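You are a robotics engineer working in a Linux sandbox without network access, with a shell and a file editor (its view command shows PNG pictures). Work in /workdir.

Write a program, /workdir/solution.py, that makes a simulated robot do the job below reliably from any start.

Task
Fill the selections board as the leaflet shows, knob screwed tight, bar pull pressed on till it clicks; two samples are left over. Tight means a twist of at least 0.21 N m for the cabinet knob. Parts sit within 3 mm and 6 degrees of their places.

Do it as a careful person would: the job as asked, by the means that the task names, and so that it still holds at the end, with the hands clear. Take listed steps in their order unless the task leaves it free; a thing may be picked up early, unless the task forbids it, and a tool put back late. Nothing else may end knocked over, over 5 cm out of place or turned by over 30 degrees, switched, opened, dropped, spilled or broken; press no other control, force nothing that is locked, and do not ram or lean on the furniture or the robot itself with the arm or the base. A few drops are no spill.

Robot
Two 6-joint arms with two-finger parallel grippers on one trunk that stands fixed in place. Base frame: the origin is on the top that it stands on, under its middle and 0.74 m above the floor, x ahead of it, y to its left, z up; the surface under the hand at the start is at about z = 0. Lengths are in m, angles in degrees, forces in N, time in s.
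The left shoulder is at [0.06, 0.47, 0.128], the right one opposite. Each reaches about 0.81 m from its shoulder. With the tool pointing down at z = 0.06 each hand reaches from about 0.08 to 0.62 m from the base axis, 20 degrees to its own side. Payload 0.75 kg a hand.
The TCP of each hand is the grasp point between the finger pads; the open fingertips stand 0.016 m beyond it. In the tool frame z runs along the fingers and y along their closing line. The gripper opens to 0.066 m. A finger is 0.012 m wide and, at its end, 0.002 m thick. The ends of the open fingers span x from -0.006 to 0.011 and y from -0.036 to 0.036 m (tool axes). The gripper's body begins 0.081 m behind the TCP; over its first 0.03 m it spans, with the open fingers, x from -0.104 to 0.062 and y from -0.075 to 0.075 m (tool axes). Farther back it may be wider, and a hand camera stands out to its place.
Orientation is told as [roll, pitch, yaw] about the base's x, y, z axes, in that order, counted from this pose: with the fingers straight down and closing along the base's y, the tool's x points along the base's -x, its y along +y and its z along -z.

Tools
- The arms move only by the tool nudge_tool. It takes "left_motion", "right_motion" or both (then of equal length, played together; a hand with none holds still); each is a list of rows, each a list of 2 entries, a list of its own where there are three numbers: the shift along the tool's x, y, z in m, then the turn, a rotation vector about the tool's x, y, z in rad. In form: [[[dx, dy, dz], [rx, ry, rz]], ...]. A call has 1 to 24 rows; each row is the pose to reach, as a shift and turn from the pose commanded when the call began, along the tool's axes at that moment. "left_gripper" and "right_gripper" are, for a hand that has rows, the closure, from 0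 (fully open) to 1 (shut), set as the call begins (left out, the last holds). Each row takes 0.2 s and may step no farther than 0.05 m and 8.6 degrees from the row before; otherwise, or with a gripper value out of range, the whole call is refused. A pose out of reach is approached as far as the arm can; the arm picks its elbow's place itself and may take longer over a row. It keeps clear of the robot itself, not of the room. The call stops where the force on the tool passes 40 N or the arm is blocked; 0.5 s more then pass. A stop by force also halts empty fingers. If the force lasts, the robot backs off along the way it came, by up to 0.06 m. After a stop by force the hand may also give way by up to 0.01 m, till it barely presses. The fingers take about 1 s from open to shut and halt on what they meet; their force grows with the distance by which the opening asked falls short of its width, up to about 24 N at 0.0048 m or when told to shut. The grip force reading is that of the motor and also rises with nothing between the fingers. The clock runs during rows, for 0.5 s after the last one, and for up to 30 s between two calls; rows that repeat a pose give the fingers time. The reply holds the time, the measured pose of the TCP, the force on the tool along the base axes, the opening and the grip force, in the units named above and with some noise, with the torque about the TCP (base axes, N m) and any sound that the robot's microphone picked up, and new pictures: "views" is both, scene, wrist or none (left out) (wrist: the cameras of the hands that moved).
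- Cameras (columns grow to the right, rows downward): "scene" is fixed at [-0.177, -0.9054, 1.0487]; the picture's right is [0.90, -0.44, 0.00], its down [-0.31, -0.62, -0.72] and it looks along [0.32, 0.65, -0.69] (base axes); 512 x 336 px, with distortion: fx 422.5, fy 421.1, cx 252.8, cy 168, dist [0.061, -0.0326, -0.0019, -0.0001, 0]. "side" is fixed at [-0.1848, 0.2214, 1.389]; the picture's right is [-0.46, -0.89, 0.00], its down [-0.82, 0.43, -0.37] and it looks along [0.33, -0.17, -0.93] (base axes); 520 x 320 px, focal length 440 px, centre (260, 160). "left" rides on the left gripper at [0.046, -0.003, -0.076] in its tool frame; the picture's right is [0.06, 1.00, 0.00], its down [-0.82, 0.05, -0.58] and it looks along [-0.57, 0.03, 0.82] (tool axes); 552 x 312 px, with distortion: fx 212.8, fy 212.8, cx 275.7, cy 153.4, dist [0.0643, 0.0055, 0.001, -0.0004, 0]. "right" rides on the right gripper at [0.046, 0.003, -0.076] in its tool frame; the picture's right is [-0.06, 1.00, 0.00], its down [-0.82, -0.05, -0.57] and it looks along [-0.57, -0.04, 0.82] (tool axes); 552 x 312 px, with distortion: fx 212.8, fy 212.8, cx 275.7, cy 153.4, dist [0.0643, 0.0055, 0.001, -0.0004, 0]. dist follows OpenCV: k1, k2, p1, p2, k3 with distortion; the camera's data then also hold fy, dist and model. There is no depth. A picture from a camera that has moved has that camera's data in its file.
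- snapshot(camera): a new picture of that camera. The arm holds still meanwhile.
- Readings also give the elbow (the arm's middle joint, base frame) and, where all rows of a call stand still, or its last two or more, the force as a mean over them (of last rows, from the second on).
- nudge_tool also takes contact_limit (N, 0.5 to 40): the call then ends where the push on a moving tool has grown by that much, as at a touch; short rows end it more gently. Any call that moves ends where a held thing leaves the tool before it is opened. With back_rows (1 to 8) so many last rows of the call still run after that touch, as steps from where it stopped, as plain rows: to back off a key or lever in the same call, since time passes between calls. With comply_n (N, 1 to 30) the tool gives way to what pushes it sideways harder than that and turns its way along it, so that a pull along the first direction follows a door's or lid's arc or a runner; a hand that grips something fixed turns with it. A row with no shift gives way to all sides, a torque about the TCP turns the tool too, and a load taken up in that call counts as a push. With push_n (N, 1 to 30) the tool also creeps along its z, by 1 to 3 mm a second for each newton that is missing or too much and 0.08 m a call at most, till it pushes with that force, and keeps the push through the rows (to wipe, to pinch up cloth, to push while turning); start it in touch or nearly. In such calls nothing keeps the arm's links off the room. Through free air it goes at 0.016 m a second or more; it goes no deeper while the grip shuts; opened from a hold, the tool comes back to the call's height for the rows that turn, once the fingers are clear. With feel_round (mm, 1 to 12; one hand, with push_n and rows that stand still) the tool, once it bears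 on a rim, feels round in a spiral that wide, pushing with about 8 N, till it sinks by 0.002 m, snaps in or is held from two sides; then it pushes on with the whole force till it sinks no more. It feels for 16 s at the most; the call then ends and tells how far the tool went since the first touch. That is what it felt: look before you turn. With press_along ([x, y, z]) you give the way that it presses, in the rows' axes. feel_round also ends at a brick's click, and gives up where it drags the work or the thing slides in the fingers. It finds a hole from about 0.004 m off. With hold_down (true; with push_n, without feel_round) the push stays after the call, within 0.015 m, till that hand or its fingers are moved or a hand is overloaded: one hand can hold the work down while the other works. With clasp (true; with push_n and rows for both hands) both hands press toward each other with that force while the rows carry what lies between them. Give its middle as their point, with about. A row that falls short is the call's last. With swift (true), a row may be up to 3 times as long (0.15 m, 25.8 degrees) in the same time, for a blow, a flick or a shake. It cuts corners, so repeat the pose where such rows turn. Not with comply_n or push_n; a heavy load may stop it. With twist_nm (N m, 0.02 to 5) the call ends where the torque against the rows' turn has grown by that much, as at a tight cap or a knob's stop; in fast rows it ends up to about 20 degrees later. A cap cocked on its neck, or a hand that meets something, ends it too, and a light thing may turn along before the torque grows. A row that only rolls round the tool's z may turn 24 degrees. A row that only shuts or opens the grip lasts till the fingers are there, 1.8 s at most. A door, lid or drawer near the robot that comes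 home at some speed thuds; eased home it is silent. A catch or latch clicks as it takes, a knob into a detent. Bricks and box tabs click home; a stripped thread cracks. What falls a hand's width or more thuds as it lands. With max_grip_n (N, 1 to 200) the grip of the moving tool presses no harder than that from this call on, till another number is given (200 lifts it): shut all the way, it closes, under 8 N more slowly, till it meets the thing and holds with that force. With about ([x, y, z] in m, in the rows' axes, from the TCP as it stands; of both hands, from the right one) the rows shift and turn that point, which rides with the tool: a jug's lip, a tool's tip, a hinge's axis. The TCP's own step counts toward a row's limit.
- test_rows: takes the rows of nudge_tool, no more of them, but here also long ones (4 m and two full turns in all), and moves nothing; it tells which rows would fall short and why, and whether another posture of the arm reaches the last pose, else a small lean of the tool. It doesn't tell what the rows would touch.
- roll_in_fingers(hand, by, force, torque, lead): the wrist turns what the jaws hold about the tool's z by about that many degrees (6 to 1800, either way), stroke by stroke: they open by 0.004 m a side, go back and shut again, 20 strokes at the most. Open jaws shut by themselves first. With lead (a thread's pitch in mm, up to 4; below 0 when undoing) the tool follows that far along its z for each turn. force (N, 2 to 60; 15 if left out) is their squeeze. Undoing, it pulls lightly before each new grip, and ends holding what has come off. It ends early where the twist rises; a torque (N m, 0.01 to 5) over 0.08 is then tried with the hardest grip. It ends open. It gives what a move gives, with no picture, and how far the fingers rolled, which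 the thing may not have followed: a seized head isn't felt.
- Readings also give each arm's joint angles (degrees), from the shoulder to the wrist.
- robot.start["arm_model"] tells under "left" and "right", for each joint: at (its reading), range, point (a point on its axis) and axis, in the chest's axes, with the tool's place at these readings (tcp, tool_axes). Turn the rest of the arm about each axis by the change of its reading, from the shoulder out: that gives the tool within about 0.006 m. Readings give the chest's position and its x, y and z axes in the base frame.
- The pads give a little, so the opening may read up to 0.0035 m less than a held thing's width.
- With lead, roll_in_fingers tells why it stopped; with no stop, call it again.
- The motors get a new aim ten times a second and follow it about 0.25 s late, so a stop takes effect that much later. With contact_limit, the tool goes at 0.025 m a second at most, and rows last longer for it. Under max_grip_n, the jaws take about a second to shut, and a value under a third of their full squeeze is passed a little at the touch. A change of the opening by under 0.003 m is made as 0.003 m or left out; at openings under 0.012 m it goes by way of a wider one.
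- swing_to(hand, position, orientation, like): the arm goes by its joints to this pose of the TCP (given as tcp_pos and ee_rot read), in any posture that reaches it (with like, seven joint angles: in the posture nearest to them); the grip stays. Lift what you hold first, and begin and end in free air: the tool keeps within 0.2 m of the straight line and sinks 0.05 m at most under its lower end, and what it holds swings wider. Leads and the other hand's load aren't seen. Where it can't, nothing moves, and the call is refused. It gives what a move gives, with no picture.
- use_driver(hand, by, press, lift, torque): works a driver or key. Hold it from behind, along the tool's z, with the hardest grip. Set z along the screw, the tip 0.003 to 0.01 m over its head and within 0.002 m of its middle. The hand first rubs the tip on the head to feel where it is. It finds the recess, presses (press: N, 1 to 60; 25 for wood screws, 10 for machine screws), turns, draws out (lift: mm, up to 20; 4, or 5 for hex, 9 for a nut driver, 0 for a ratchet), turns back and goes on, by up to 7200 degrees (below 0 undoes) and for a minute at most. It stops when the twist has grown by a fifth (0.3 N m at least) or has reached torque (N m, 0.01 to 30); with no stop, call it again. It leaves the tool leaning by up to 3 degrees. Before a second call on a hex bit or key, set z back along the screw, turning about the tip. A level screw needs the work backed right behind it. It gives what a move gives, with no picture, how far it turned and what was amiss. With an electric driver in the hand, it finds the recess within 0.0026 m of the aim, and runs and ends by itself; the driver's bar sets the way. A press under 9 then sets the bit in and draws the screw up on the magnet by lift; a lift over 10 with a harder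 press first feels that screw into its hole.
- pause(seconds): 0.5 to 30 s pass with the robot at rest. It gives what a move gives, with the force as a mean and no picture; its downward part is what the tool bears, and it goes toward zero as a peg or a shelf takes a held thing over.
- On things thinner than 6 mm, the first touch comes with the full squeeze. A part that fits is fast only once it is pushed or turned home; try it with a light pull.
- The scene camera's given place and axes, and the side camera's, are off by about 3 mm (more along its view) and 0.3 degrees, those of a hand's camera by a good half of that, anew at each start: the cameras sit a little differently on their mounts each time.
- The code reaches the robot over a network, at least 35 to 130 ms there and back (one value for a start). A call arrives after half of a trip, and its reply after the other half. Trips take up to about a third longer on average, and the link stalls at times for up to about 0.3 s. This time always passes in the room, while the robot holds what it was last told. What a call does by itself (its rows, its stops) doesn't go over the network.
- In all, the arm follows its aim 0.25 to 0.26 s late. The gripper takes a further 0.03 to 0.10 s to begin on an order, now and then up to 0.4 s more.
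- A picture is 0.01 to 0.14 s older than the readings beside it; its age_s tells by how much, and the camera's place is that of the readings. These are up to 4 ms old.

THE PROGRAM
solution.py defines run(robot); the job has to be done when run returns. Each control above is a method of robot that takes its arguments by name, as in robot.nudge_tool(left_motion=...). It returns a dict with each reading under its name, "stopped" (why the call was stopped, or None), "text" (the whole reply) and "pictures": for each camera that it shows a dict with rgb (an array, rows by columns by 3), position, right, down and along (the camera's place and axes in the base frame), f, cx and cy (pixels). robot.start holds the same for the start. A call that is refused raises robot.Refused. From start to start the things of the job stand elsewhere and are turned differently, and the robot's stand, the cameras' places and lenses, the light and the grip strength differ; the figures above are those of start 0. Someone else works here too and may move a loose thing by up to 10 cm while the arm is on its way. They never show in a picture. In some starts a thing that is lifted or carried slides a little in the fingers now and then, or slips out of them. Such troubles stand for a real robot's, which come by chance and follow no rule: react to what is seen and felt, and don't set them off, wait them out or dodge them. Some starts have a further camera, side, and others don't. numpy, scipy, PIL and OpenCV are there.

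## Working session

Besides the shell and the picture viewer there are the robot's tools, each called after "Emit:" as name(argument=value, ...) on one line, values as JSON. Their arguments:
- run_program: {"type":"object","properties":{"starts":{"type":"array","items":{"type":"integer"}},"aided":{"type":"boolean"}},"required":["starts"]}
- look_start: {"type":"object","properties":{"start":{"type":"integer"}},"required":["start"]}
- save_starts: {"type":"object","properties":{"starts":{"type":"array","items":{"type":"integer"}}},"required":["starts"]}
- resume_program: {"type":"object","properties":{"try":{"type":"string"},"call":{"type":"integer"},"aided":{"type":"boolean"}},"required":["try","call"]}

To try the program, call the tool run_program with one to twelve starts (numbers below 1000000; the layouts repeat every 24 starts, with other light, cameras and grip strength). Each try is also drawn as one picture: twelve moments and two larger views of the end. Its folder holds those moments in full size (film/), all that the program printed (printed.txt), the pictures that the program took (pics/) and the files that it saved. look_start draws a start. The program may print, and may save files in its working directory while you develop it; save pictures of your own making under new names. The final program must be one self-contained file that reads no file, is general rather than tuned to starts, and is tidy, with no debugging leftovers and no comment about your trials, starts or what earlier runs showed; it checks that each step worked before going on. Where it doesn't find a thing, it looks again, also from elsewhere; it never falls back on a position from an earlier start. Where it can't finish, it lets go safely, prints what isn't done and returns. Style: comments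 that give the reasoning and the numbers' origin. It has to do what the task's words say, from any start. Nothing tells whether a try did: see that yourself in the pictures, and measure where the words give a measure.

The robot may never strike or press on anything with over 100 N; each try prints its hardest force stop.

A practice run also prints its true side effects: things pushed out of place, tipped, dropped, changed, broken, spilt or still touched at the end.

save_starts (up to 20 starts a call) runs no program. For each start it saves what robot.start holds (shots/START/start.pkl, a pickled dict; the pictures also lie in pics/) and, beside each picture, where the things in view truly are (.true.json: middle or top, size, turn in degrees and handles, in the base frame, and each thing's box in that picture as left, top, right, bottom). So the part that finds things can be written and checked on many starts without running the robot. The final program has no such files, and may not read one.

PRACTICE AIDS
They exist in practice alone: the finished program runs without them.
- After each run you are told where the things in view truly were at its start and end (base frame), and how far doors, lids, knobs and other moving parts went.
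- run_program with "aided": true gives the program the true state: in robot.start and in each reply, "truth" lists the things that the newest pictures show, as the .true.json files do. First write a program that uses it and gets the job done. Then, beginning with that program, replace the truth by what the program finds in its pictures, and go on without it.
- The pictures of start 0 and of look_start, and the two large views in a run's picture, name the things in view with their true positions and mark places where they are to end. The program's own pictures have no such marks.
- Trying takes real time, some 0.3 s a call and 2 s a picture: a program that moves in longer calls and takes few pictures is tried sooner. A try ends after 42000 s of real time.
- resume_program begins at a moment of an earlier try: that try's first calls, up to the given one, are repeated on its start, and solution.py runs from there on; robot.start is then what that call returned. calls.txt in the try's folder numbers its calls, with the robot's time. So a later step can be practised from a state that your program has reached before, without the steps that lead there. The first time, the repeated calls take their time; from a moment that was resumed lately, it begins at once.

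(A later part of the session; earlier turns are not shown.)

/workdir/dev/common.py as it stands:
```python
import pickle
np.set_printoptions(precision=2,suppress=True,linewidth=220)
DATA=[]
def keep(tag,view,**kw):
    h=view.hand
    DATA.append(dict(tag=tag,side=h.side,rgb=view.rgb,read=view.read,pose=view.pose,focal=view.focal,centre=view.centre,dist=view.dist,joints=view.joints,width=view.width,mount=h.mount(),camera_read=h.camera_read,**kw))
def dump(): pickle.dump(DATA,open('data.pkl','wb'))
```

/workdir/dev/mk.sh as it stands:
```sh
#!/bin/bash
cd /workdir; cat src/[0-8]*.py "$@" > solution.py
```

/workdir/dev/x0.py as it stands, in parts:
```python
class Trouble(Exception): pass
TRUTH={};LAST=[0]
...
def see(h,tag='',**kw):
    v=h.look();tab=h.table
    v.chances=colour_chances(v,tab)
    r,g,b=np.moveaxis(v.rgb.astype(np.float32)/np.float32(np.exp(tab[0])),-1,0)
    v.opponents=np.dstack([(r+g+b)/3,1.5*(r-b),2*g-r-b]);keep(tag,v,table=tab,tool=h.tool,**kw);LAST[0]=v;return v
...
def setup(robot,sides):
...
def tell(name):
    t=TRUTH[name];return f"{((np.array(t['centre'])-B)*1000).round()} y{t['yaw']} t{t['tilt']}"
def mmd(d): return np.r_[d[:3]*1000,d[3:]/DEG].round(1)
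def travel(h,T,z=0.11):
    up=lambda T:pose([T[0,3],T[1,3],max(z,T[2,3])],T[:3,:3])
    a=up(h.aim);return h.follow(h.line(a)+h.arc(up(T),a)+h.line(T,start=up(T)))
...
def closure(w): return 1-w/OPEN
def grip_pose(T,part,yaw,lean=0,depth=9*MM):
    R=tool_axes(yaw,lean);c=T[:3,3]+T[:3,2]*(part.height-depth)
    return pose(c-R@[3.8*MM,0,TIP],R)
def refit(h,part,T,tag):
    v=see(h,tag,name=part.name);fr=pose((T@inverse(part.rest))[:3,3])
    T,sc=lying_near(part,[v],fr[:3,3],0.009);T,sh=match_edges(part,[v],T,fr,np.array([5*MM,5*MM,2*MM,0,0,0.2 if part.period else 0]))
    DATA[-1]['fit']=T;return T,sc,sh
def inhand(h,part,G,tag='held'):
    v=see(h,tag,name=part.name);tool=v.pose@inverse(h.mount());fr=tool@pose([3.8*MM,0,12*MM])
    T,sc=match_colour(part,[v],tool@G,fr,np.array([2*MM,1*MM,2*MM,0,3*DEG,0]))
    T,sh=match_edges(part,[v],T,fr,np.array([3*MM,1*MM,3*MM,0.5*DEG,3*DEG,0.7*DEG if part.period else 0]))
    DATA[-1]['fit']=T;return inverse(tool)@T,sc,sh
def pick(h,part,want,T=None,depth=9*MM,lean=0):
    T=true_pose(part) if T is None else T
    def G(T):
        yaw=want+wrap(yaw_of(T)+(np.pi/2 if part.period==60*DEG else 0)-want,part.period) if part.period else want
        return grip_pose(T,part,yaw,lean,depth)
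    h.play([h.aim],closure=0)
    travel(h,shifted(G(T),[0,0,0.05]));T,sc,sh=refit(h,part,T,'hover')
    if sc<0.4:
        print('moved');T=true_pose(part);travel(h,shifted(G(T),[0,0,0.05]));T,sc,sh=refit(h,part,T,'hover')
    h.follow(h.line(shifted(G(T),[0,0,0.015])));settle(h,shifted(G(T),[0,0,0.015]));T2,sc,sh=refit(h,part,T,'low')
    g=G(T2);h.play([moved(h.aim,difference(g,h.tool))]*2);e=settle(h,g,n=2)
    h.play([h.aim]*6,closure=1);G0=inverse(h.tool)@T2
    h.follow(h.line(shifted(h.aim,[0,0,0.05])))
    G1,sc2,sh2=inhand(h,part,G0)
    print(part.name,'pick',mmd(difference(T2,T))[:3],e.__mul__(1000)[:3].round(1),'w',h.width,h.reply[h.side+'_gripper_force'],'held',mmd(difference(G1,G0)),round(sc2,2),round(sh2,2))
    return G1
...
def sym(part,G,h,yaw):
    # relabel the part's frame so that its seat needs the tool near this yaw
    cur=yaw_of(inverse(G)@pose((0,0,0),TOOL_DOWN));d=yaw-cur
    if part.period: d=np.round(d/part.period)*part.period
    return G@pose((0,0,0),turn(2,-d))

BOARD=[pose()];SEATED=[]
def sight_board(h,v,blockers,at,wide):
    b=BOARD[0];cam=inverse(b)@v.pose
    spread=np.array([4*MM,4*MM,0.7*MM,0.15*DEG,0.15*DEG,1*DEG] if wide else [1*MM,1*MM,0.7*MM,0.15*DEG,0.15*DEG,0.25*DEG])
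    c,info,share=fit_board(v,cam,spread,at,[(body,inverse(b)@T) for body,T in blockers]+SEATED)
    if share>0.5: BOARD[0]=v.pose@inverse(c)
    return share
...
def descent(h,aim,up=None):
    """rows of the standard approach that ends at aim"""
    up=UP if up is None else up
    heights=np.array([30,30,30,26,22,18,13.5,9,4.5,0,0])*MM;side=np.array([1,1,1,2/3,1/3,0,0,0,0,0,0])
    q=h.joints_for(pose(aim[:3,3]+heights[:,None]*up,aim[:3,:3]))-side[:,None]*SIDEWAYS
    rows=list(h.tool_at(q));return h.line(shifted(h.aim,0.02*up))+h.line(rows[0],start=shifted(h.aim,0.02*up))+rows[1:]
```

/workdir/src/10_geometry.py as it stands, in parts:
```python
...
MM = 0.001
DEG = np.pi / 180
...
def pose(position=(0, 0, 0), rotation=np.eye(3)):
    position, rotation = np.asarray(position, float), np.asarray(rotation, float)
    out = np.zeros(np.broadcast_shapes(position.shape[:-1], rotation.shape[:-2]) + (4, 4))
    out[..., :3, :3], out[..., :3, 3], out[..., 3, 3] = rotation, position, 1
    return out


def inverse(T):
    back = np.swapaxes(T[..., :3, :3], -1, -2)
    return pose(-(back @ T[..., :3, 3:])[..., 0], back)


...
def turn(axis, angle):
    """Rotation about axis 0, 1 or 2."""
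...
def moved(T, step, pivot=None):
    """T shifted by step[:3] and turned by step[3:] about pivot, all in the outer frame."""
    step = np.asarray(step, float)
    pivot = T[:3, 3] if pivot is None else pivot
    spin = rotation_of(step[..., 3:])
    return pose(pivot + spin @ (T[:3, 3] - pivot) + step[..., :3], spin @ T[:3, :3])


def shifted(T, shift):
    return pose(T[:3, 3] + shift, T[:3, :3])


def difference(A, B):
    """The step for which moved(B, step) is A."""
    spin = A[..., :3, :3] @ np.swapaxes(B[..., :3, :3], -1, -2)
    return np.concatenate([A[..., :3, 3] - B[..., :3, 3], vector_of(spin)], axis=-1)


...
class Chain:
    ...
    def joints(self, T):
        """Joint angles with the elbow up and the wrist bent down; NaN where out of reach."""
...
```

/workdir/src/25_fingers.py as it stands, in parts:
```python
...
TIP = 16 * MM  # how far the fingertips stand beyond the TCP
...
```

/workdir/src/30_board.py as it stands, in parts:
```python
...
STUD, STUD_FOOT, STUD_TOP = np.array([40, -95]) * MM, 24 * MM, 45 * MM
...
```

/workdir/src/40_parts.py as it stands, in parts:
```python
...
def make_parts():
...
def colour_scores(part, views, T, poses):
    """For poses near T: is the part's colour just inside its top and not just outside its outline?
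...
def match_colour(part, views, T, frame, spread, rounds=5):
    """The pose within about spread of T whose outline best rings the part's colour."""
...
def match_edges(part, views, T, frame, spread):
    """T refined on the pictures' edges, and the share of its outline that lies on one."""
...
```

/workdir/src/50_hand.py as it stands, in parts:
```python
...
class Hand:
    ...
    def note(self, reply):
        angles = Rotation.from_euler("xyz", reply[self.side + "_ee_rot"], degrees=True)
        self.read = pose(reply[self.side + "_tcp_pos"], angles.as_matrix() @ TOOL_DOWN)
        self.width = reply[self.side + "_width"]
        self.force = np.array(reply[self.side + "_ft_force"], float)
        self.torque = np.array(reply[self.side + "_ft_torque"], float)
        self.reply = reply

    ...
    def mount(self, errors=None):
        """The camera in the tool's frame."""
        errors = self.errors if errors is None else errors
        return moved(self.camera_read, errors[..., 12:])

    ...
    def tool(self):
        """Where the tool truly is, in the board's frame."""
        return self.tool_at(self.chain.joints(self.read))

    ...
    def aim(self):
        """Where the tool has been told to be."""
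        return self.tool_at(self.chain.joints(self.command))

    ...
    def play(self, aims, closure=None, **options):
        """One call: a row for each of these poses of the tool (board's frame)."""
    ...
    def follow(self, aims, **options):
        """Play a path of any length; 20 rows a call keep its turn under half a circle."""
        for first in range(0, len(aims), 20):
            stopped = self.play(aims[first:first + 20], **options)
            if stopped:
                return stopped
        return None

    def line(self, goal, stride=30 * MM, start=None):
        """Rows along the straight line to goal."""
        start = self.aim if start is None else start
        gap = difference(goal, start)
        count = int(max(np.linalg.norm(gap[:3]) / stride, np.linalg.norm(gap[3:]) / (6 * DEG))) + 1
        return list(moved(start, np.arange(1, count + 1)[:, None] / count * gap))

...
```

View /workdir/tmp/a.png

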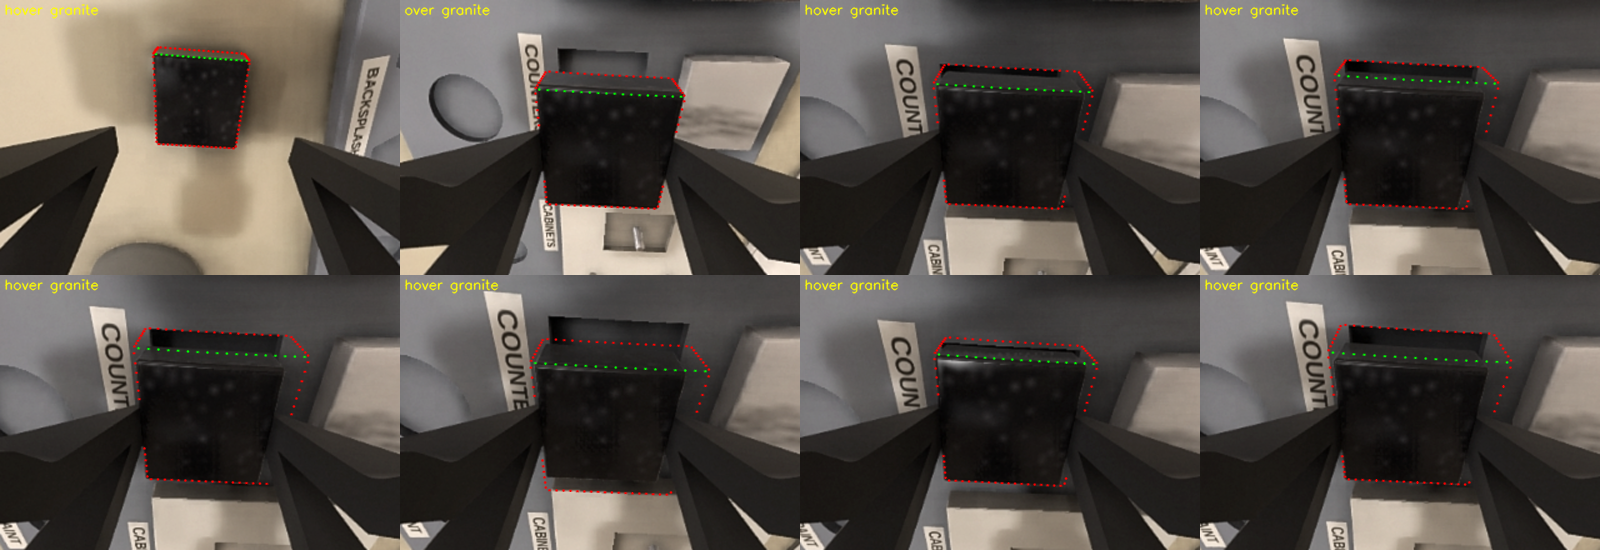

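```bash
cd /workdir
python3 - <<'E'
p='/workdir/dev/x0.py';s=open(p).read()
a=s.index('def inhand');b=s.index('def pick')
s=s[:a]+'''def inhand(h,part,G,tag='held'):
    v=see(h,tag,name=part.name);tool=v.pose@inverse(h.mount());fr=tool@pose([3.8*MM,0,12*MM])
    sp=np.array([2*MM,0.5*MM,2*MM,0.5*DEG,3*DEG,0.7*DEG if part.period else 0])
    T,sh=match_edges(part,[v],tool@G,fr,sp);sc=colour_scores(part,[v],T,T[None])[0]
    T2,sc2=match_colour(part,[v],tool@G,fr,np.array([2*MM,0.5*MM,2*MM,0,3*DEG,0]))
    T2,sh2=match_edges(part,[v],T2,fr,sp)
    if sh2>sh+0.1: T,sh,sc=T2,sh2,sc2
    DATA[-1]['fit']=T;return inverse(tool)@T,sc,sh
'''+s[b:]
s=s.replace("def grip_pose(T,part,yaw,lean=0,depth=9*MM):","def grip_pose(T,part,yaw,lean=0,depth=9*MM):\n    gx=0 if part.name=='knob' else 3.8*MM").replace("return pose(c-R@[3.8*MM,0,TIP],R)","return pose(c-R@[gx,0,TIP],R)")
s=s.replace("""T2,sc,sh=refit(h,part,T,'low')
""","""T2,sc,sh=refit(h,part,T,'low')
    if sc<0.4: print('moved late');return pick(h,part,want,None,depth,lean)
""")
s+='''
def resync(h):
    for d in([0,0,0.004],[0.004,0,0.002],[-0.004,0,0.002]):
        h.command=h.read
        if h.play([shifted(h.aim,np.array(d)*k) for k in(0.5,1)],contact_limit=0.5): return True
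    print('no resync')
def insert(h,p,G,seat,entry,out,tol=0.5*MM,push=0.007,tries=5):
    name=p.name
    goal=lambda z:BOARD[0]@shifted(seat,[0,0,z])@inverse(G)
    travel(h,goal(entry+0.04));G,sc,sh=inhand(h,p,G,'over');v=LAST[0];s0=sight_board(h,v,[(p.body,h.tool@G)],seat[:3,3],True)
    lead=np.zeros(6);lead[2]=-0.002;n=0;hz=entry+0.003
    for attempt in range(tries):
        for k in range(4):
            if h.play(descent(h,moved(goal(hz),lead))): raise Trouble('stop')
            b0=BOARD[0];G0=G
            G,sc,sh=inhand(h,p,G,'hover');v=LAST[0];tool=v.pose@inverse(h.mount());s1=sight_board(h,v,[(p.body,tool@G)],seat[:3,3],False)
            e=difference(tool,b0@shifted(seat,[0,0,hz])@inverse(G0));n+=1;lead-=e*max(1/n**0.7,0.35)
            e=difference(inverse(BOARD[0])@tool@G,shifted(seat,[0,0,hz]))
            print(' ',name,k,mmd(e),round(sh,2),round(s1,2),mmd(difference(BOARD[0]@seat,seat)),(difference(G,G0)*1000)[:3].round(1),file=out)
            if np.hypot(*e[:2])<tol and abs(e[2])<MM and (abs(e[5])<0.3*DEG or not p.period): break
        h.play(descent(h,moved(goal(entry-0.002),lead)));r1=mmd(difference(inverse(BOARD[0])@h.tool@G,seat))
        h.play(h.line(shifted(h.aim,[0,0,-push]),0.002)+[shifted(h.aim,[0,0,-push])]);r2=mmd(difference(inverse(BOARD[0])@h.tool@G,seat))
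        good=r2[2]<entry*1000-3.5
        print(name,k+1,r1[[0,1,2,5]],r2[[0,1,2,5]],h.force,'IN' if good else '')
        if good: break
    return G,good
def say(h,tag=''):
    print(tag,h.reply['time_s'],h.force,h.torque,h.width,[l[:230] for l in h.reply['text'].split('\\n') if 'joints allow' not in l and not l.startswith(('left_','right_','chest','time','stops so')) and l])
'''
open(p,'w').write(s)
E
cat > dev/x2.py <<'E'
def run(robot):
    robot,H=setup(robot,['right']);P=make_parts();h=H['right'];out=open('detail.txt','w')
    try:
        p=P['backplate'];G=pick(h,p,30*DEG,depth=6*MM);G=sym(p,G,h,90*DEG)
        seat=pose([*STUD,STUD_FOOT])
        G,good=insert(h,p,G,seat,STUD_TOP-STUD_FOOT,out)
        if not good: return
        z=(inverse(BOARD[0])@h.tool@G)[2,3]-STUD_FOOT
        h.play(h.line(shifted(h.aim,[0,0,-z]),0.003));print(mmd(difference(inverse(BOARD[0])@h.tool@G,seat)),h.force)
        h.play([h.aim]*3,closure=closure(0.040));h.follow(h.line(shifted(h.tool,[0,0,0.05])));see(h,'after',name=p.name);print(tell(p.name),tell('board'))
        SEATED.append((p.body,seat))
        p=P['knob'];G=pick(h,p,30*DEG,depth=17*MM);G=sym(p,G,h,90*DEG);print((G@[0,0,0,1])*1000)
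        seat=pose([*STUD,STUD_FOOT+0.01]);rel=lambda:mmd(difference(inverse(BOARD[0])@h.tool@G,seat))
        G,good=insert(h,p,G,seat,STUD_TOP-STUD_FOOT-0.01,out,push=0.004,tries=1);say(h)
        see(h,'k',name='knob');print(tell('knob'))
        for k in range(4):
            h.note(robot.roll_in_fingers(hand='right',by=720,force=15,torque=0.3,lead=1.0));say(h,'roll');print(rel())
            see(h,'k',name='knob');print(tell('knob'),tell('board'))
            if 'twist' in h.reply['text']: break
    finally: dump()
E
dev/mk.sh dev/common.py dev/x0.py dev/x2.py
```

```text
(no output)
```

Emit:
run_program(starts=[22], aided=true)

```text
start 22: the program ran to its end; ended at 143 s after 78 calls; force stops 0; side effects: finish board is still touched; picture: runs/013_start22/film.png
truly, at the start (base frame, m): oak flooring sample middle [0.491, 0.298, 0.01], turned 87.0 degrees; walnut flooring sample middle [0.436, 0.162, 0.01], turned -95.0 degrees; marble counter sample middle [0.176, 0.356, 0.01], turned -96.0 degrees; granite counter sample middle [0.138, 0.143, 0.01], turned -27.0 degrees; teal hexagon tile middle [0.473, -0.086, 0.009], turned -179.0 degrees; orange hexagon tile middle [0.187, -0.484, 0.009], turned -25.0 degrees; green paint puck middle [0.033, -0.336, 0.009], turned -162.0 degrees; blue paint puck middle [0.326, -0.539, 0.009], turned 149.0 degrees; yellow paint puck middle [0.331, -0.439, 0.009], turned -130.0 degrees; knob backplate middle [0.444, -0.332, 0.005], turned 144.0 degrees; cabinet knob middle [0.115, -0.274, 0.015], turned -133.0 degrees; bar pull middle [0.421, -0.461, 0.007], turned 170.0 degrees; ash flooring sample middle [0.36, 0.25, 0.01], turned -90.0 degrees; selections board middle [0.305, -0.06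, 0.023], turned -90.0 degrees; pink paint puck middle [0.222, -0.36, 0.009], turned -90.0 degrees; selections leaflet middle [0.621, -0.023, 0.133], turned -90.0 degrees
truly, at the end (base frame, m): oak flooring sample middle [0.491, 0.298, 0.01], turned 87.0 degrees; walnut flooring sample middle [0.436, 0.162, 0.01], turned -95.0 degrees; marble counter sample middle [0.176, 0.356, 0.01], turned -96.0 degrees; granite counter sample middle [0.138, 0.143, 0.01], turned -27.0 degrees; teal hexagon tile middle [0.473, -0.086, 0.009], turned -179.0 degrees; orange hexagon tile middle [0.187, -0.484, 0.009], turned -25.0 degrees; green paint puck middle [0.033, -0.336, 0.009], turned -162.0 degrees; blue paint puck middle [0.326, -0.539, 0.009], turned 149.0 degrees; yellow paint puck middle [0.331, -0.439, 0.009], turned -130.0 degrees; knob backplate middle [0.345, -0.154, 0.03], turned -156.0 degrees; cabinet knob middle [0.34, -0.206, 0.045], turned -86.0 degrees; bar pull middle [0.421, -0.461, 0.007], turned 170.0 degrees; selections board middle [0.305, -0.06, 0.023], turned -90.0 degrees; pink paint puck middle [0.222, -0.36, 0.009], turned -90.0 degrees; ash flooring sample middle [0.36, 0.25, 0.01], turned -90.0 degrees; selections leaflet middle [0.621, -0.023, 0.133], turned -90.0 degrees
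backplate pick [-0.1 -0.2  0.6] [ 0.  -0.8  0. ] w 0.0329 30.6 held [ 0.3 -0.7 -0.2  0.  -0.1  0. ] 0.95 0.89
backplate 2 [ 0.1  0.1 18.2 -0.2] [-0.  -0.1 11.9 -0.1] [1.2 1.1 3.9] IN
[ 0.7  0.8  1.2 -0.  -0.1 -0.2] [0.8 1.2 8.8]
[ 40. -94.  30.] y-156.0 t0 [ 0.  0. 23.] y-90.0 t0
knob pick [-0.7 -0.1  0.5] [ 0.9  0.  -0.1] w 0.03 31.0 held [-1.2 -0.3  1.1 -0.   1.8  0. ] 0.82 0.8
[  -1.08    0.12   28.01 1000.  ]
knob 4 [-1.2  0.6 10.2  0.4] [-1.   2.3  9.8  0.3] [ 0.5  0.7 14.3] 
 94.2 [ 0.5  0.7 14.3] [-0.24  0.27  0.04] 0.03 []
[ 39. -94.  60.] y-73.0 t1
roll 136.6 [-3.2 -2.8  3.1] [ 0.17 -0.24 -0.02] 0.0 ['fingers rolled: 200.0', 'strokes: 2', 'stopped: the grip shut on nothing']
[  1.2   2.6  -0.3   0.2   1.  -19. ]
[  35. -146.   45.] y-86.0 t180 [ 0.  0. 23.] y-90.0 t0
roll 138.8 [-3.4 -2.7  3.6] [ 0.18 -0.24 -0.03] 0.0 ['fingers rolled: 0.0', 'strokes: 0', 'stopped: the jaws are shut, and hold nothing']
[  1.2   2.6  -0.3   0.2   1.  -19. ]
[  35. -146.   45.] y-86.0 t180 [ 0.  0. 23.] y-90.0 t0
roll 141.0 [-3.3 -2.3  3.3] [ 0.13 -0.23 -0.03] 0.0 ['fingers rolled: 0.0', 'strokes: 0', 'stopped: the jaws are shut, and hold nothing']
[  1.2   2.6  -0.3   0.2   1.  -19. ]
[  35. -146.   45.] y-86.0 t180 [ 0.  0. 23.] y-90.0 t0
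roll 143.2 [-2.6 -2.3  4. ] [ 0.14 -0.19  0.02] 0.0 ['fingers rolled: 0.0', 'strokes: 0', 'stopped: the jaws are shut, and hold nothing']
[  1.3   2.6  -0.3   0.2   1.  -19. ]
[  35. -146.   45.] y-86.0 t180 [ 0.  0. 23.] y-90.0 t0
```

```bash
cd /workdir && cat > dev/x2.py <<'E'
def spin(h,deg,down=0):
    n=int(abs(deg)/22)+1
    return [h.aim@pose([0,0,down*k/n],turn(2,deg*DEG*k/n)) for k in range(1,n+1)]
def play_spin(h,deg,down=0,**kw):
    n=int(abs(deg)/22)+1
    kw[h.side+'_motion']=[[[0,0,down*k/n],[0,0,deg*DEG*k/n]] for k in range(1,n+1)]
    r=h.robot.nudge_tool(**kw);h.note(r);h.command=h.read if r['stopped'] else h.command@pose([0,0,down],turn(2,deg*DEG))
def run(robot):
    robot,H=setup(robot,['right']);P=make_parts();h=H['right'];out=open('detail.txt','w')
    try:
        p=P['backplate'];G=pick(h,p,30*DEG,depth=6*MM);G=sym(p,G,h,90*DEG)
        seat=pose([*STUD,STUD_FOOT])
        G,good=insert(h,p,G,seat,STUD_TOP-STUD_FOOT,out)
        if not good: return
        z=(inverse(BOARD[0])@h.tool@G)[2,3]-STUD_FOOT
        h.play(h.line(shifted(h.aim,[0,0,-z]),0.003))
        h.play([h.aim]*3,closure=closure(0.040));h.follow(h.line(shifted(h.tool,[0,0,0.05])))
        SEATED.append((p.body,seat))
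        p=P['knob'];G=pick(h,p,30*DEG,depth=17*MM);G=sym(p,G,h,170*DEG);print((G@[0,0,0,1])*1000)
        seat=pose([*STUD,STUD_FOOT+0.01]);rel=lambda:mmd(difference(inverse(BOARD[0])@h.tool@G,seat))[:5]
        G,good=insert(h,p,G,seat,STUD_TOP-STUD_FOOT-0.01,out,tol=0.3*MM,push=0.0005,tries=1);say(h);print(h.chain.joints(h.read)/DEG)
        see(h,'k',name='knob');print(tell('knob'))
        for k in range(3):
            play_spin(h,85,0.0003);say(h,'spin');G,sc,sh=inhand(h,p,G,'k');print(((h.tool@G)[:3,3]*1000).round(1),(G[:3,3]*1000).round(1),tell('knob'))
        for k in range(4):
            h.play([shifted(h.aim,[0,0,0.003])]*2);G,sc,sh=inhand(h,p,G,'k');print('pull',h.force,((h.tool@G)[:3,3]*1000).round(1),(G[:3,3]*1000).round(1),tell('knob'),tell('board'))
    finally: dump()
E
dev/mk.sh dev/common.py dev/x0.py dev/x2.py
```

```text
(no output)
```

Emit:
run_program(starts=[22], aided=true)

```text
start 22: the program ran to its end; ended at 100 s after 80 calls; force stops 0; side effects: door knob is still touched; picture: runs/014_start22/film.png
truly, at the start (base frame, m): oak flooring sample middle [0.491, 0.298, 0.01], turned 87.0 degrees; walnut flooring sample middle [0.436, 0.162, 0.01], turned -95.0 degrees; marble counter sample middle [0.176, 0.356, 0.01], turned -96.0 degrees; granite counter sample middle [0.138, 0.143, 0.01], turned -27.0 degrees; teal hexagon tile middle [0.473, -0.086, 0.009], turned -179.0 degrees; orange hexagon tile middle [0.187, -0.484, 0.009], turned -25.0 degrees; green paint puck middle [0.033, -0.336, 0.009], turned -162.0 degrees; blue paint puck middle [0.326, -0.539, 0.009], turned 149.0 degrees; yellow paint puck middle [0.331, -0.439, 0.009], turned -130.0 degrees; knob backplate middle [0.444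, -0.332, 0.005], turned 144.0 degrees; cabinet knob middle [0.115, -0.274, 0.015], turned -133.0 degrees; bar pull middle [0.421, -0.461, 0.007], turned 170.0 degrees; ash flooring sample middle [0.36, 0.25, 0.01], turned -90.0 degrees; selections board middle [0.305, -0.06, 0.023], turned -90.0 degrees; pink paint puck middle [0.222, -0.36, 0.009], turned -90.0 degrees; selections leaflet middle [0.621, -0.023, 0.133], turned -90.0 degrees
truly, at the end (base frame, m): oak flooring sample middle [0.491, 0.298, 0.01], turned 87.0 degrees; walnut flooring sample middle [0.436, 0.162, 0.01], turned -95.0 degrees; marble counter sample middle [0.176, 0.356, 0.01], turned -96.0 degrees; granite counter sample middle [0.138, 0.143, 0.01], turned -27.0 degrees; teal hexagon tile middle [0.473, -0.086, 0.009], turned -179.0 degrees; orange hexagon tile middle [0.187, -0.484, 0.009], turned -25.0 degrees; green paint puck middle [0.033, -0.336, 0.009], turned -162.0 degrees; blue paint puck middle [0.326, -0.539, 0.009], turned 149.0 degrees; yellow paint puck middle [0.331, -0.439, 0.009], turned -130.0 degrees; knob backplate middle [0.342, -0.157, 0.03], turned -157.0 degrees; cabinet knob middle [0.342, -0.157, 0.055], turned 111.0 degrees; bar pull middle [0.421, -0.461, 0.007], turned 170.0 degrees; selections board middle [0.303, -0.061, 0.023], turned -91.0 degrees; pink paint puck middle [0.222, -0.36, 0.009], turned -90.0 degrees; ash flooring sample middle [0.36, 0.25, 0.01], turned -90.0 degrees; selections leaflet middle [0.621, -0.023, 0.133], turned -90.0 degrees
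backplate pick [-0.2 -0.1  0.9] [ 0.1 -1.4 -0.8] w 0.0329 31.2 held [-0.1 -0.8 -0.2 -0.  -0.2  0. ] 0.95 0.92
backplate 2 [-0.4 -0.7 18.6 -0.1] [ 0.5  0.3 12.6 -0. ] [0.6 0.5 4. ] IN
knob pick [-0.1 -0.2 -0. ] [-0.3 -0.3 -1.4] w 0.03 31.1 held [-0.4 -0.1  0.7 -0.   2.4  0. ] 0.78 0.88
[  -1.18    0.21   27.29 1000.  ]
knob 2 [-0.2  1.1  9.6  0.1] [-0.2  0.5  8.6 -0. ] [2.7 0.4 4.6] 
 90.8 [2.7 0.4 4.6] [-0.26  0.2   0.04] 0.03 []
[  45.75   19.74   93.98    3.97   68.53 -124.97]
[ 41. -95.  58.] y6.0 t3
spin 92.3 [-1.9 -1.3  3.1] [ 0.25 -0.31  0.05] 0.03 []
[ 39.8 -95.3  39.9] [-0.6  0.1 27. ] [ 41. -95.  55.] y-78.0 t0
spin 93.9 [-0.6 -0.7  1.5] [0.28 0.21 0.06] 0.03 []
[ 39.3 -94.8  39.8] [ 0.1  0.2 26.5] [ 41. -95.  55.] y-163.0 t0
spin 95.4 [1.6 0.5 4.1] [-0.1   0.11  0.02] 0.03 []
[ 39.9 -94.2  39.5] [ 0.2  0.1 26.7] [ 41. -95.  55.] y112.0 t0
pull [2.7 2.8 1. ] [ 39.9 -94.1  39.6] [ 0.3  0.1 26.7] [ 41. -95.  55.] y111.0 t0 [ 0.  0. 23.] y-90.0 t0
pull [ 2.6  2.  -5.6] [ 39.9 -93.9  39.7] [ 0.4  0.2 26.6] [ 41. -95.  55.] y111.0 t0 [ 0.  0. 23.] y-90.0 t0
pull [  0.5   0.7 -10.7] [ 38.8 -94.5  39.8] [ 0.6  0.2 26.5] [ 39. -95.  55.] y111.0 t0 [ 0.  0. 23.] y-90.0 t0
pull [ -4.6  -4.1 -14.3] [ 35.9 -96.   39.8] [ 0.9  0.2 26.7] [ 37. -97.  55.] y111.0 t0 [-2. -1. 23.] y-91.0 t0
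```

```bash
cd /workdir && python3 - <<'E'
p='/workdir/dev/x2.py';s=open(p).read()
a=s.index("        for k in range(4):\n            h.play([shifted");b=s.index("    finally")
s=s[:a]+'''        for k in range(8):
            h.note(robot.roll_in_fingers(hand='right',by=720,force=15,torque=0.3,lead=1.0));say(h,'roll');print(rel())
            see(h,'k',name='knob');print(tell('knob'),tell('board'))
            if h.reply['stopped'] : print(h.reply['stopped']);break
        resync(h);say(h);h.play([h.aim]*6,closure=1);say(h)
        for k in range(8):
            play_spin(h,4);see(h,'k',name='knob');print(h.torque,h.force,h.reply['right_ee_rot'],tell('knob'),tell('board'))
'''+s[b:]
open(p,'w').write(s)
E
dev/mk.sh dev/common.py dev/x0.py dev/x2.py
```

```text
(no output)
```

Emit:
run_program(starts=[22], aided=true)

```text
start 22: the program ran to its end; ended at 266 s after 101 calls; force stops 0; side effects: knob rose is still touched; door knob is still touched; picture: runs/015_start22/film.png
truly, at the start (base frame, m): oak flooring sample middle [0.491, 0.298, 0.01], turned 87.0 degrees; walnut flooring sample middle [0.436, 0.162, 0.01], turned -95.0 degrees; marble counter sample middle [0.176, 0.356, 0.01], turned -96.0 degrees; granite counter sample middle [0.138, 0.143, 0.01], turned -27.0 degrees; teal hexagon tile middle [0.473, -0.086, 0.009], turned -179.0 degrees; orange hexagon tile middle [0.187, -0.484, 0.009], turned -25.0 degrees; green paint puck middle [0.033, -0.336, 0.009], turned -162.0 degrees; blue paint puck middle [0.326, -0.539, 0.009], turned 149.0 degrees; yellow paint puck middle [0.331, -0.439, 0.009], turned -130.0 degrees; knob backplate middle [0.444, -0.332, 0.005], turned 144.0 degrees; cabinet knob middle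 [0.115, -0.274, 0.015], turned -133.0 degrees; bar pull middle [0.421, -0.461, 0.007], turned 170.0 degrees; ash flooring sample middle [0.36, 0.25, 0.01], turned -90.0 degrees; selections board middle [0.305, -0.06, 0.023], turned -90.0 degrees; pink paint puck middle [0.222, -0.36, 0.009], turned -90.0 degrees; selections leaflet middle [0.621, -0.023, 0.133], turned -90.0 degrees
truly, at the end (base frame, m): oak flooring sample middle [0.491, 0.298, 0.01], turned 87.0 degrees; walnut flooring sample middle [0.436, 0.162, 0.01], turned -95.0 degrees; marble counter sample middle [0.176, 0.356, 0.01], turned -96.0 degrees; granite counter sample middle [0.138, 0.143, 0.01], turned -27.0 degrees; teal hexagon tile middle [0.473, -0.086, 0.009], turned -179.0 degrees; orange hexagon tile middle [0.187, -0.484, 0.009], turned -25.0 degrees; green paint puck middle [0.033, -0.336, 0.009], turned -162.0 degrees; blue paint puck middle [0.326, -0.539, 0.009], turned 149.0 degrees; yellow paint puck middle [0.331, -0.439, 0.009], turned -130.0 degrees; knob backplate middle [0.345, -0.154, 0.03], turned -175.0 degrees; cabinet knob middle [0.345, -0.155, 0.053], turned -147.0 degrees; bar pull middle [0.421, -0.461, 0.007], turned 170.0 degrees; selections board middle [0.305, -0.06, 0.023], turned -90.0 degrees; pink paint puck middle [0.222, -0.36, 0.009], turned -90.0 degrees; ash flooring sample middle [0.36, 0.25, 0.01], turned -90.0 degrees; selections leaflet middle [0.621, -0.023, 0.133], turned -90.0 degrees
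 0.95 0.93
backplate 3 [-0.1 -0.7 18.1 -0.2] [ 0.7  0.  12.6 -0.1] [1.  1.  4.2] IN
knob pick [-0.7 -0.1  0.3] [-0.5  0.1 -0.6] w 0.03 30.7 held [-0.7  0.2  0.7  0.   2.1 -0. ] 0.81 0.88
[  -0.93   -0.16   27.66 1000.  ]
knob 4 [0.6 0.  9.  0.1] [ 0.5 -0.1  8.7  0.1] [2.  0.8 2.5] 
 98.7 [2.  0.8 2.5] [-0.29  0.18  0.05] 0.03 []
[  45.4    20.15   93.25    4.54   69.65 -125.59]
[ 41. -95.  58.] y6.0 t4
spin 100.3 [1.6 1.4 3.3] [-0.22  0.2   0.05] 0.03 []
[ 39.7 -95.   41. ] [ 0.2 -0.1 27.3] [ 41. -94.  56.] y-79.0 t4
spin 101.8 [2.7 3.  5.1] [0.   0.14 0.13] 0.03 []
[ 38.2 -94.9  40.3] [ 1.  -0.1 27.1] [ 40. -95.  55.] y-163.0 t0
spin 103.3 [-1.3 -1.3  2.6] [ 0.12 -0.28  0.04] 0.03 []
[ 39.  -93.9  39.7] [ 1.  -0.1 27.4] [ 40. -95.  55.] y112.0 t0
roll 173.8 [-7.2 -8.2 -1. ] [-0.02 -0.05  0.06] 0.066 ['fingers rolled: 260.0', 'strokes: 4']
[-0.7  2.8  2.9  7.2 -1.1]
[ 40. -95.  54.] y-147.0 t0 [ 0.  0. 23.] y-90.0 t0
roll 246.9 [2.8 3.1 3. ] [-0.29  0.15  0.08] 0.066 ['fingers rolled: 336.0', 'strokes: 4']
[-2.6  2.  -8.7  8.8 -1.3]
[ 40. -95.  53.] y-114.0 t0 [ 0.  0. 23.] y-90.0 t0
roll 256.3 [-1.2 -1.9  0.7] [ 0.04 -0.35 -0.04] 0.031 ['fingers rolled: 0.0', 'strokes: 0', 'stopped: the jaws are shut, and hold nothing']
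[ -1.   -0.2 -10.3   8.8  -1.3]
[ 40. -95.  53.] y-115.0 t0 [ 0.  0. 23.] y-90.0 t0
the jaws are shut, and hold nothing
 257.1 [1.1 2.1 2.5] [-0.28 -0.41  0.03] 0.0305 ["stopped in row 1 (right hand): the force on the tool changed by as much as was asked; the commanded pose now lies on the row's line, as far along as the tool got"]
 258.9 [5.6 5.3 2.3] [-0.36 -0.46  0.02] 0.0305 []
[-0.07 -0.76 -0.02] [3.  2.2 0.2] [-6.6, -0.9, -105.9] [ 40. -95.  53.] y-120.0 t0 [ 0.  0. 23.] y-90.0 t0
[-0.22 -0.62  0.09] [ 3.1  2.6 -0.6] [-6.5, -1.3, -109.6] [ 40. -95.  53.] y-124.0 t0 [ 0.  0. 23.] y-90.0 t0
[-0.28 -0.61  0.09] [ 2.4  2.1 -0.1] [-6.4, -1.7, -113.3] [ 40. -95.  53.] y-128.0 t0 [ 0.  0. 23.] y-90.0 t0
[-0.13 -0.71  0.07] [ 2.1  1.6 -0.2] [-6.3, -2.2, -117.4] [ 40. -95.  53.] y-133.0 t0 [ 0.  0. 23.] y-90.0 t0
[ 0.   -0.92  0.  ] [-2.9 -2.2 -1. ] [-6.1, -2.7, -121.7] [ 40. -95.  53.] y-137.0 t0 [ 0.  0. 23.] y-90.0 t0
[-0.12 -0.81  0.  ] [-0.7 -0.1 -0.1] [-5.9, -3.2, -125.6] [ 40. -95.  53.] y-140.0 t0 [ 0.  0. 23.] y-90.0 t0
[-0.25 -0.87  0.08] [-0.5 -2.  -0.5] [-5.6, -3.7, -129.5] [ 40. -95.  53.] y-144.0 t0 [ 0.  0. 23.] y-90.0 t0
[-0.79 -0.43  0.17] [4.7 5.7 3.5] [-5.8, -3.9, -132.4] [ 40. -95.  53.] y-147.0 t0 [ 0.  0. 23.] y-90.0 t0
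```

```bash
cd /workdir
python3 - <<'E'
p='/workdir/dev/x2.py';s=open(p).read()
a=s.index("        for k in range(8):\n            h.note(robot.roll");b=s.index("    finally")
s=s[:a]+'''        for k in range(12):
            h.play([h.aim]*3,closure=closure(0.042))
            q6=h.chain.joints(h.command)[5]/DEG
            play_spin(h,(-150-q6)/2);play_spin(h,(-150-q6)/2)
            h.play([h.aim]*4,closure=1)
            for j in range(2):
                play_spin(h,150,0.0004,twist_nm=0.2)
                if h.reply['stopped']: break
            G,sc,sh=inhand(h,p,G,'k');print(k,h.torque,h.force,((h.tool@G)[:3,3]*1000).round(1),(G[:3,3]*1000).round(1),tell('knob'),h.reply['time_s'])
            if h.reply['stopped']: say(h);break
        h.play([h.aim]*3,closure=closure(0.042));q6=h.chain.joints(h.command)[5]/DEG;play_spin(h,(-100-q6)/2);play_spin(h,(-100-q6)/2);h.play([h.aim]*4,closure=1)
        for k in range(24):
            play_spin(h,3);see(h,'k',name='knob');print(h.torque[2],((h.chain.joints(h.command)-h.chain.joints(h.read))[5]/DEG).round(1),TRUTH['knob']['yaw'],TRUTH['board']['yaw'],[l for l in h.reply['text'].split('\\n') if 'sound' in l or 'stopped' in l],end='; ')
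'''+s[b:]
open(p,'w').write(s)
E
dev/mk.sh dev/common.py dev/x0.py dev/x2.py
```

```text
(no output)
```

Emit:
run_program(starts=[22], aided=true)

```text
start 22: the program ran to its end; ended at 222 s after 184 calls; force stops 0; side effects: door knob is still touched; picture: runs/016_start22/film.png
truly, at the start (base frame, m): oak flooring sample middle [0.491, 0.298, 0.01], turned 87.0 degrees; walnut flooring sample middle [0.436, 0.162, 0.01], turned -95.0 degrees; marble counter sample middle [0.176, 0.356, 0.01], turned -96.0 degrees; granite counter sample middle [0.138, 0.143, 0.01], turned -27.0 degrees; teal hexagon tile middle [0.473, -0.086, 0.009], turned -179.0 degrees; orange hexagon tile middle [0.187, -0.484, 0.009], turned -25.0 degrees; green paint puck middle [0.033, -0.336, 0.009], turned -162.0 degrees; blue paint puck middle [0.326, -0.539, 0.009], turned 149.0 degrees; yellow paint puck middle [0.331, -0.439, 0.009], turned -130.0 degrees; knob backplate middle [0.444, -0.332, 0.005], turned 144.0 degrees; cabinet knob middle [0.115, -0.274, 0.015], turned -133.0 degrees; bar pull middle [0.421, -0.461, 0.007], turned 170.0 degrees; ash flooring sample middle [0.36, 0.25, 0.01], turned -90.0 degrees; selections board middle [0.305, -0.06, 0.023], turned -90.0 degrees; pink paint puck middle [0.222, -0.36, 0.009], turned -90.0 degrees; selections leaflet middle [0.621, -0.023, 0.133], turned -90.0 degrees
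truly, at the end (base frame, m): oak flooring sample middle [0.491, 0.298, 0.01], turned 87.0 degrees; walnut flooring sample middle [0.436, 0.162, 0.01], turned -95.0 degrees; marble counter sample middle [0.176, 0.356, 0.01], turned -96.0 degrees; granite counter sample middle [0.138, 0.143, 0.01], turned -27.0 degrees; teal hexagon tile middle [0.473, -0.086, 0.009], turned -179.0 degrees; orange hexagon tile middle [0.187, -0.484, 0.009], turned -25.0 degrees; green paint puck middle [0.033, -0.336, 0.009], turned -162.0 degrees; blue paint puck middle [0.326, -0.539, 0.009], turned 149.0 degrees; yellow paint puck middle [0.331, -0.439, 0.009], turned -130.0 degrees; knob backplate middle [0.345, -0.154, 0.03], turned -156.0 degrees; cabinet knob middle [0.345, -0.155, 0.049], turned 90.0 degrees; bar pull middle [0.421, -0.461, 0.007], turned 170.0 degrees; selections board middle [0.305, -0.06, 0.023], turned -90.0 degrees; pink paint puck middle [0.222, -0.36, 0.009], turned -90.0 degrees; ash flooring sample middle [0.36, 0.25, 0.01], turned -90.0 degrees; selections leaflet middle [0.621, -0.023, 0.133], turned -90.0 degrees
backplate pick [-0.1 -0.1  0.7] [0.3 0.2 0.5] w 0.0329 30.7 held [ 0.1  0.5  0.1 -0.  -0.2  0. ] 0.94 0.93
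backplate 2 [-0.1 -0.1 17.7  0.1] [ 0.1  0.2 11.6  0.1] [1.7 1.3 4.2] IN
knob pick [-0.7 -0.2  0.1] [-0.3  0.1 -0.4] w 0.03 31.1 held [-0.6  0.2  0.3  0.   2.5 -0. ] 0.8 0.88
[  -1.4     0.01   27.63 1000.  ]
knob 4 [ 0.1 -0.5 10.  -0.2] [ 0.4 -0.4  8.8 -0.3] [0.2 0.2 4.2] 
 98.3 [0.2 0.2 4.2] [-0.3   0.19  0.05] 0.03 []
[  45.23   20.26   93.15    4.73   69.74 -125.43]
[ 41. -95.  58.] y5.0 t4
spin 99.9 [1.2 0.9 1.2] [-0.11 -0.01  0.04] 0.03 []
[ 40.  -94.9  40.7] [-0.5  0.1 27.3] [ 41. -94.  57.] y-79.0 t4
spin 101.4 [-2.9 -3.2  1.1] [ 0.08 -0.22  0.05] 0.03 []
[ 39.4 -94.8  40.9] [ 0.1  0.1 27. ] [ 41. -95.  56.] y-164.0 t5
spin 102.9 [2.7 2.1 7.5] [-0.21  0.17  0.07] 0.03 []
[ 40.2 -93.9  41.2] [ 0.6  0.1 26.8] [ 41. -95.  56.] y111.0 t5
0 [-0.15  0.13  0.09] [0.  1.4 2.5] [ 39.4 -93.6  39. ] [ 1.1  0.  26. ] [ 40. -95.  55.] y179.0 t0 114.7
1 [-0.05 -0.06  0.08] [-2.   0.1 -0.5] [ 39.  -95.1  35.5] [-0.4  0.4 25.6] [ 40. -95.  54.] y-119.0 t0 125.8
2 [-0.08  0.42  0.1 ] [3.  3.3 0.1] [ 38.7 -96.1  33.9] [-0.5  0.3 24.9] [ 40. -95.  53.] y-60.0 t0 137.8
3 [-0.02  0.17  0.06] [3.4 2.4 0. ] [ 38.7 -96.1  33.7] [-1.   0.4 24.5] [ 40. -95.  52.] y1.0 t0 150.3
4 [0.24 0.2  0.01] [-3.  -3.4 -1.1] [ 38.2 -96.3  32.8] [-0.7  0.5 24.6] [ 40. -95.  51.] y61.0 t0 162.1
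5 [0.09 0.02 0.04] [-1.6 -0.7 -1. ] [ 38.3 -95.6  32.4] [-0.1  0.4 24.1] [ 39. -95.  51.] y121.0 t0 174.5
6 [-0.09  0.43  0.08] [-0.4  0.7  0.3] [ 37.9 -96.7  31. ] [-0.6  0.5 24.5] [ 39. -95.  50.] y-179.0 t0 185.6
7 [-0.02 -0.05 -0.37] [-0.6  0.8  0.2] [ 38.  -95.4  31.7] [-0.  -0.2 23.8] [ 39. -95.  49.] y93.0 t0 195.2
 195.2 [-0.6  0.8  0.2] [-0.02 -0.05 -0.37] 0.0276 ['stopped in row 5 (right hand): the torque grew by the amount asked; the commanded pose is now the measured one']
0.26 3.8 93.0 -90.0 []; 0.26 3.8 93.0 -90.0 []; 0.24 3.9 93.0 -90.0 []; 0.44 5.1 93.0 -90.0 []; 0.47 5.5 93.0 -90.0 []; 0.68 6.7 92.0 -90.0 []; 0.6 6.3 92.0 -90.0 []; 0.55 6.1 92.0 -90.0 []; 0.51 5.6 92.0 -90.0 []; 0.46 5.4 92.0 -90.0 []; 0.35 5.0 92.0 -90.0 []; 0.14 3.6 92.0 -90.0 []; 0.22 3.9 92.0 -90.0 []; 0.36 4.5 91.0 -90.0 []; 0.65 5.8 91.0 -90.0 []; 0.64 6.4 91.0 -90.0 []; 0.71 6.6 91.0 -90.0 []; 0.66 6.5 90.0 -90.0 []; 0.55 6.1 90.0 -90.0 []; 0.55 5.8 90.0 -90.0 []; 0.41 5.0 90.0 -90.0 []; 0.34 5.0 90.0 -90.0 []; 0.43 5.1 90.0 -90.0 []; 0.32 3.9 90.0 -90.0 [];
```

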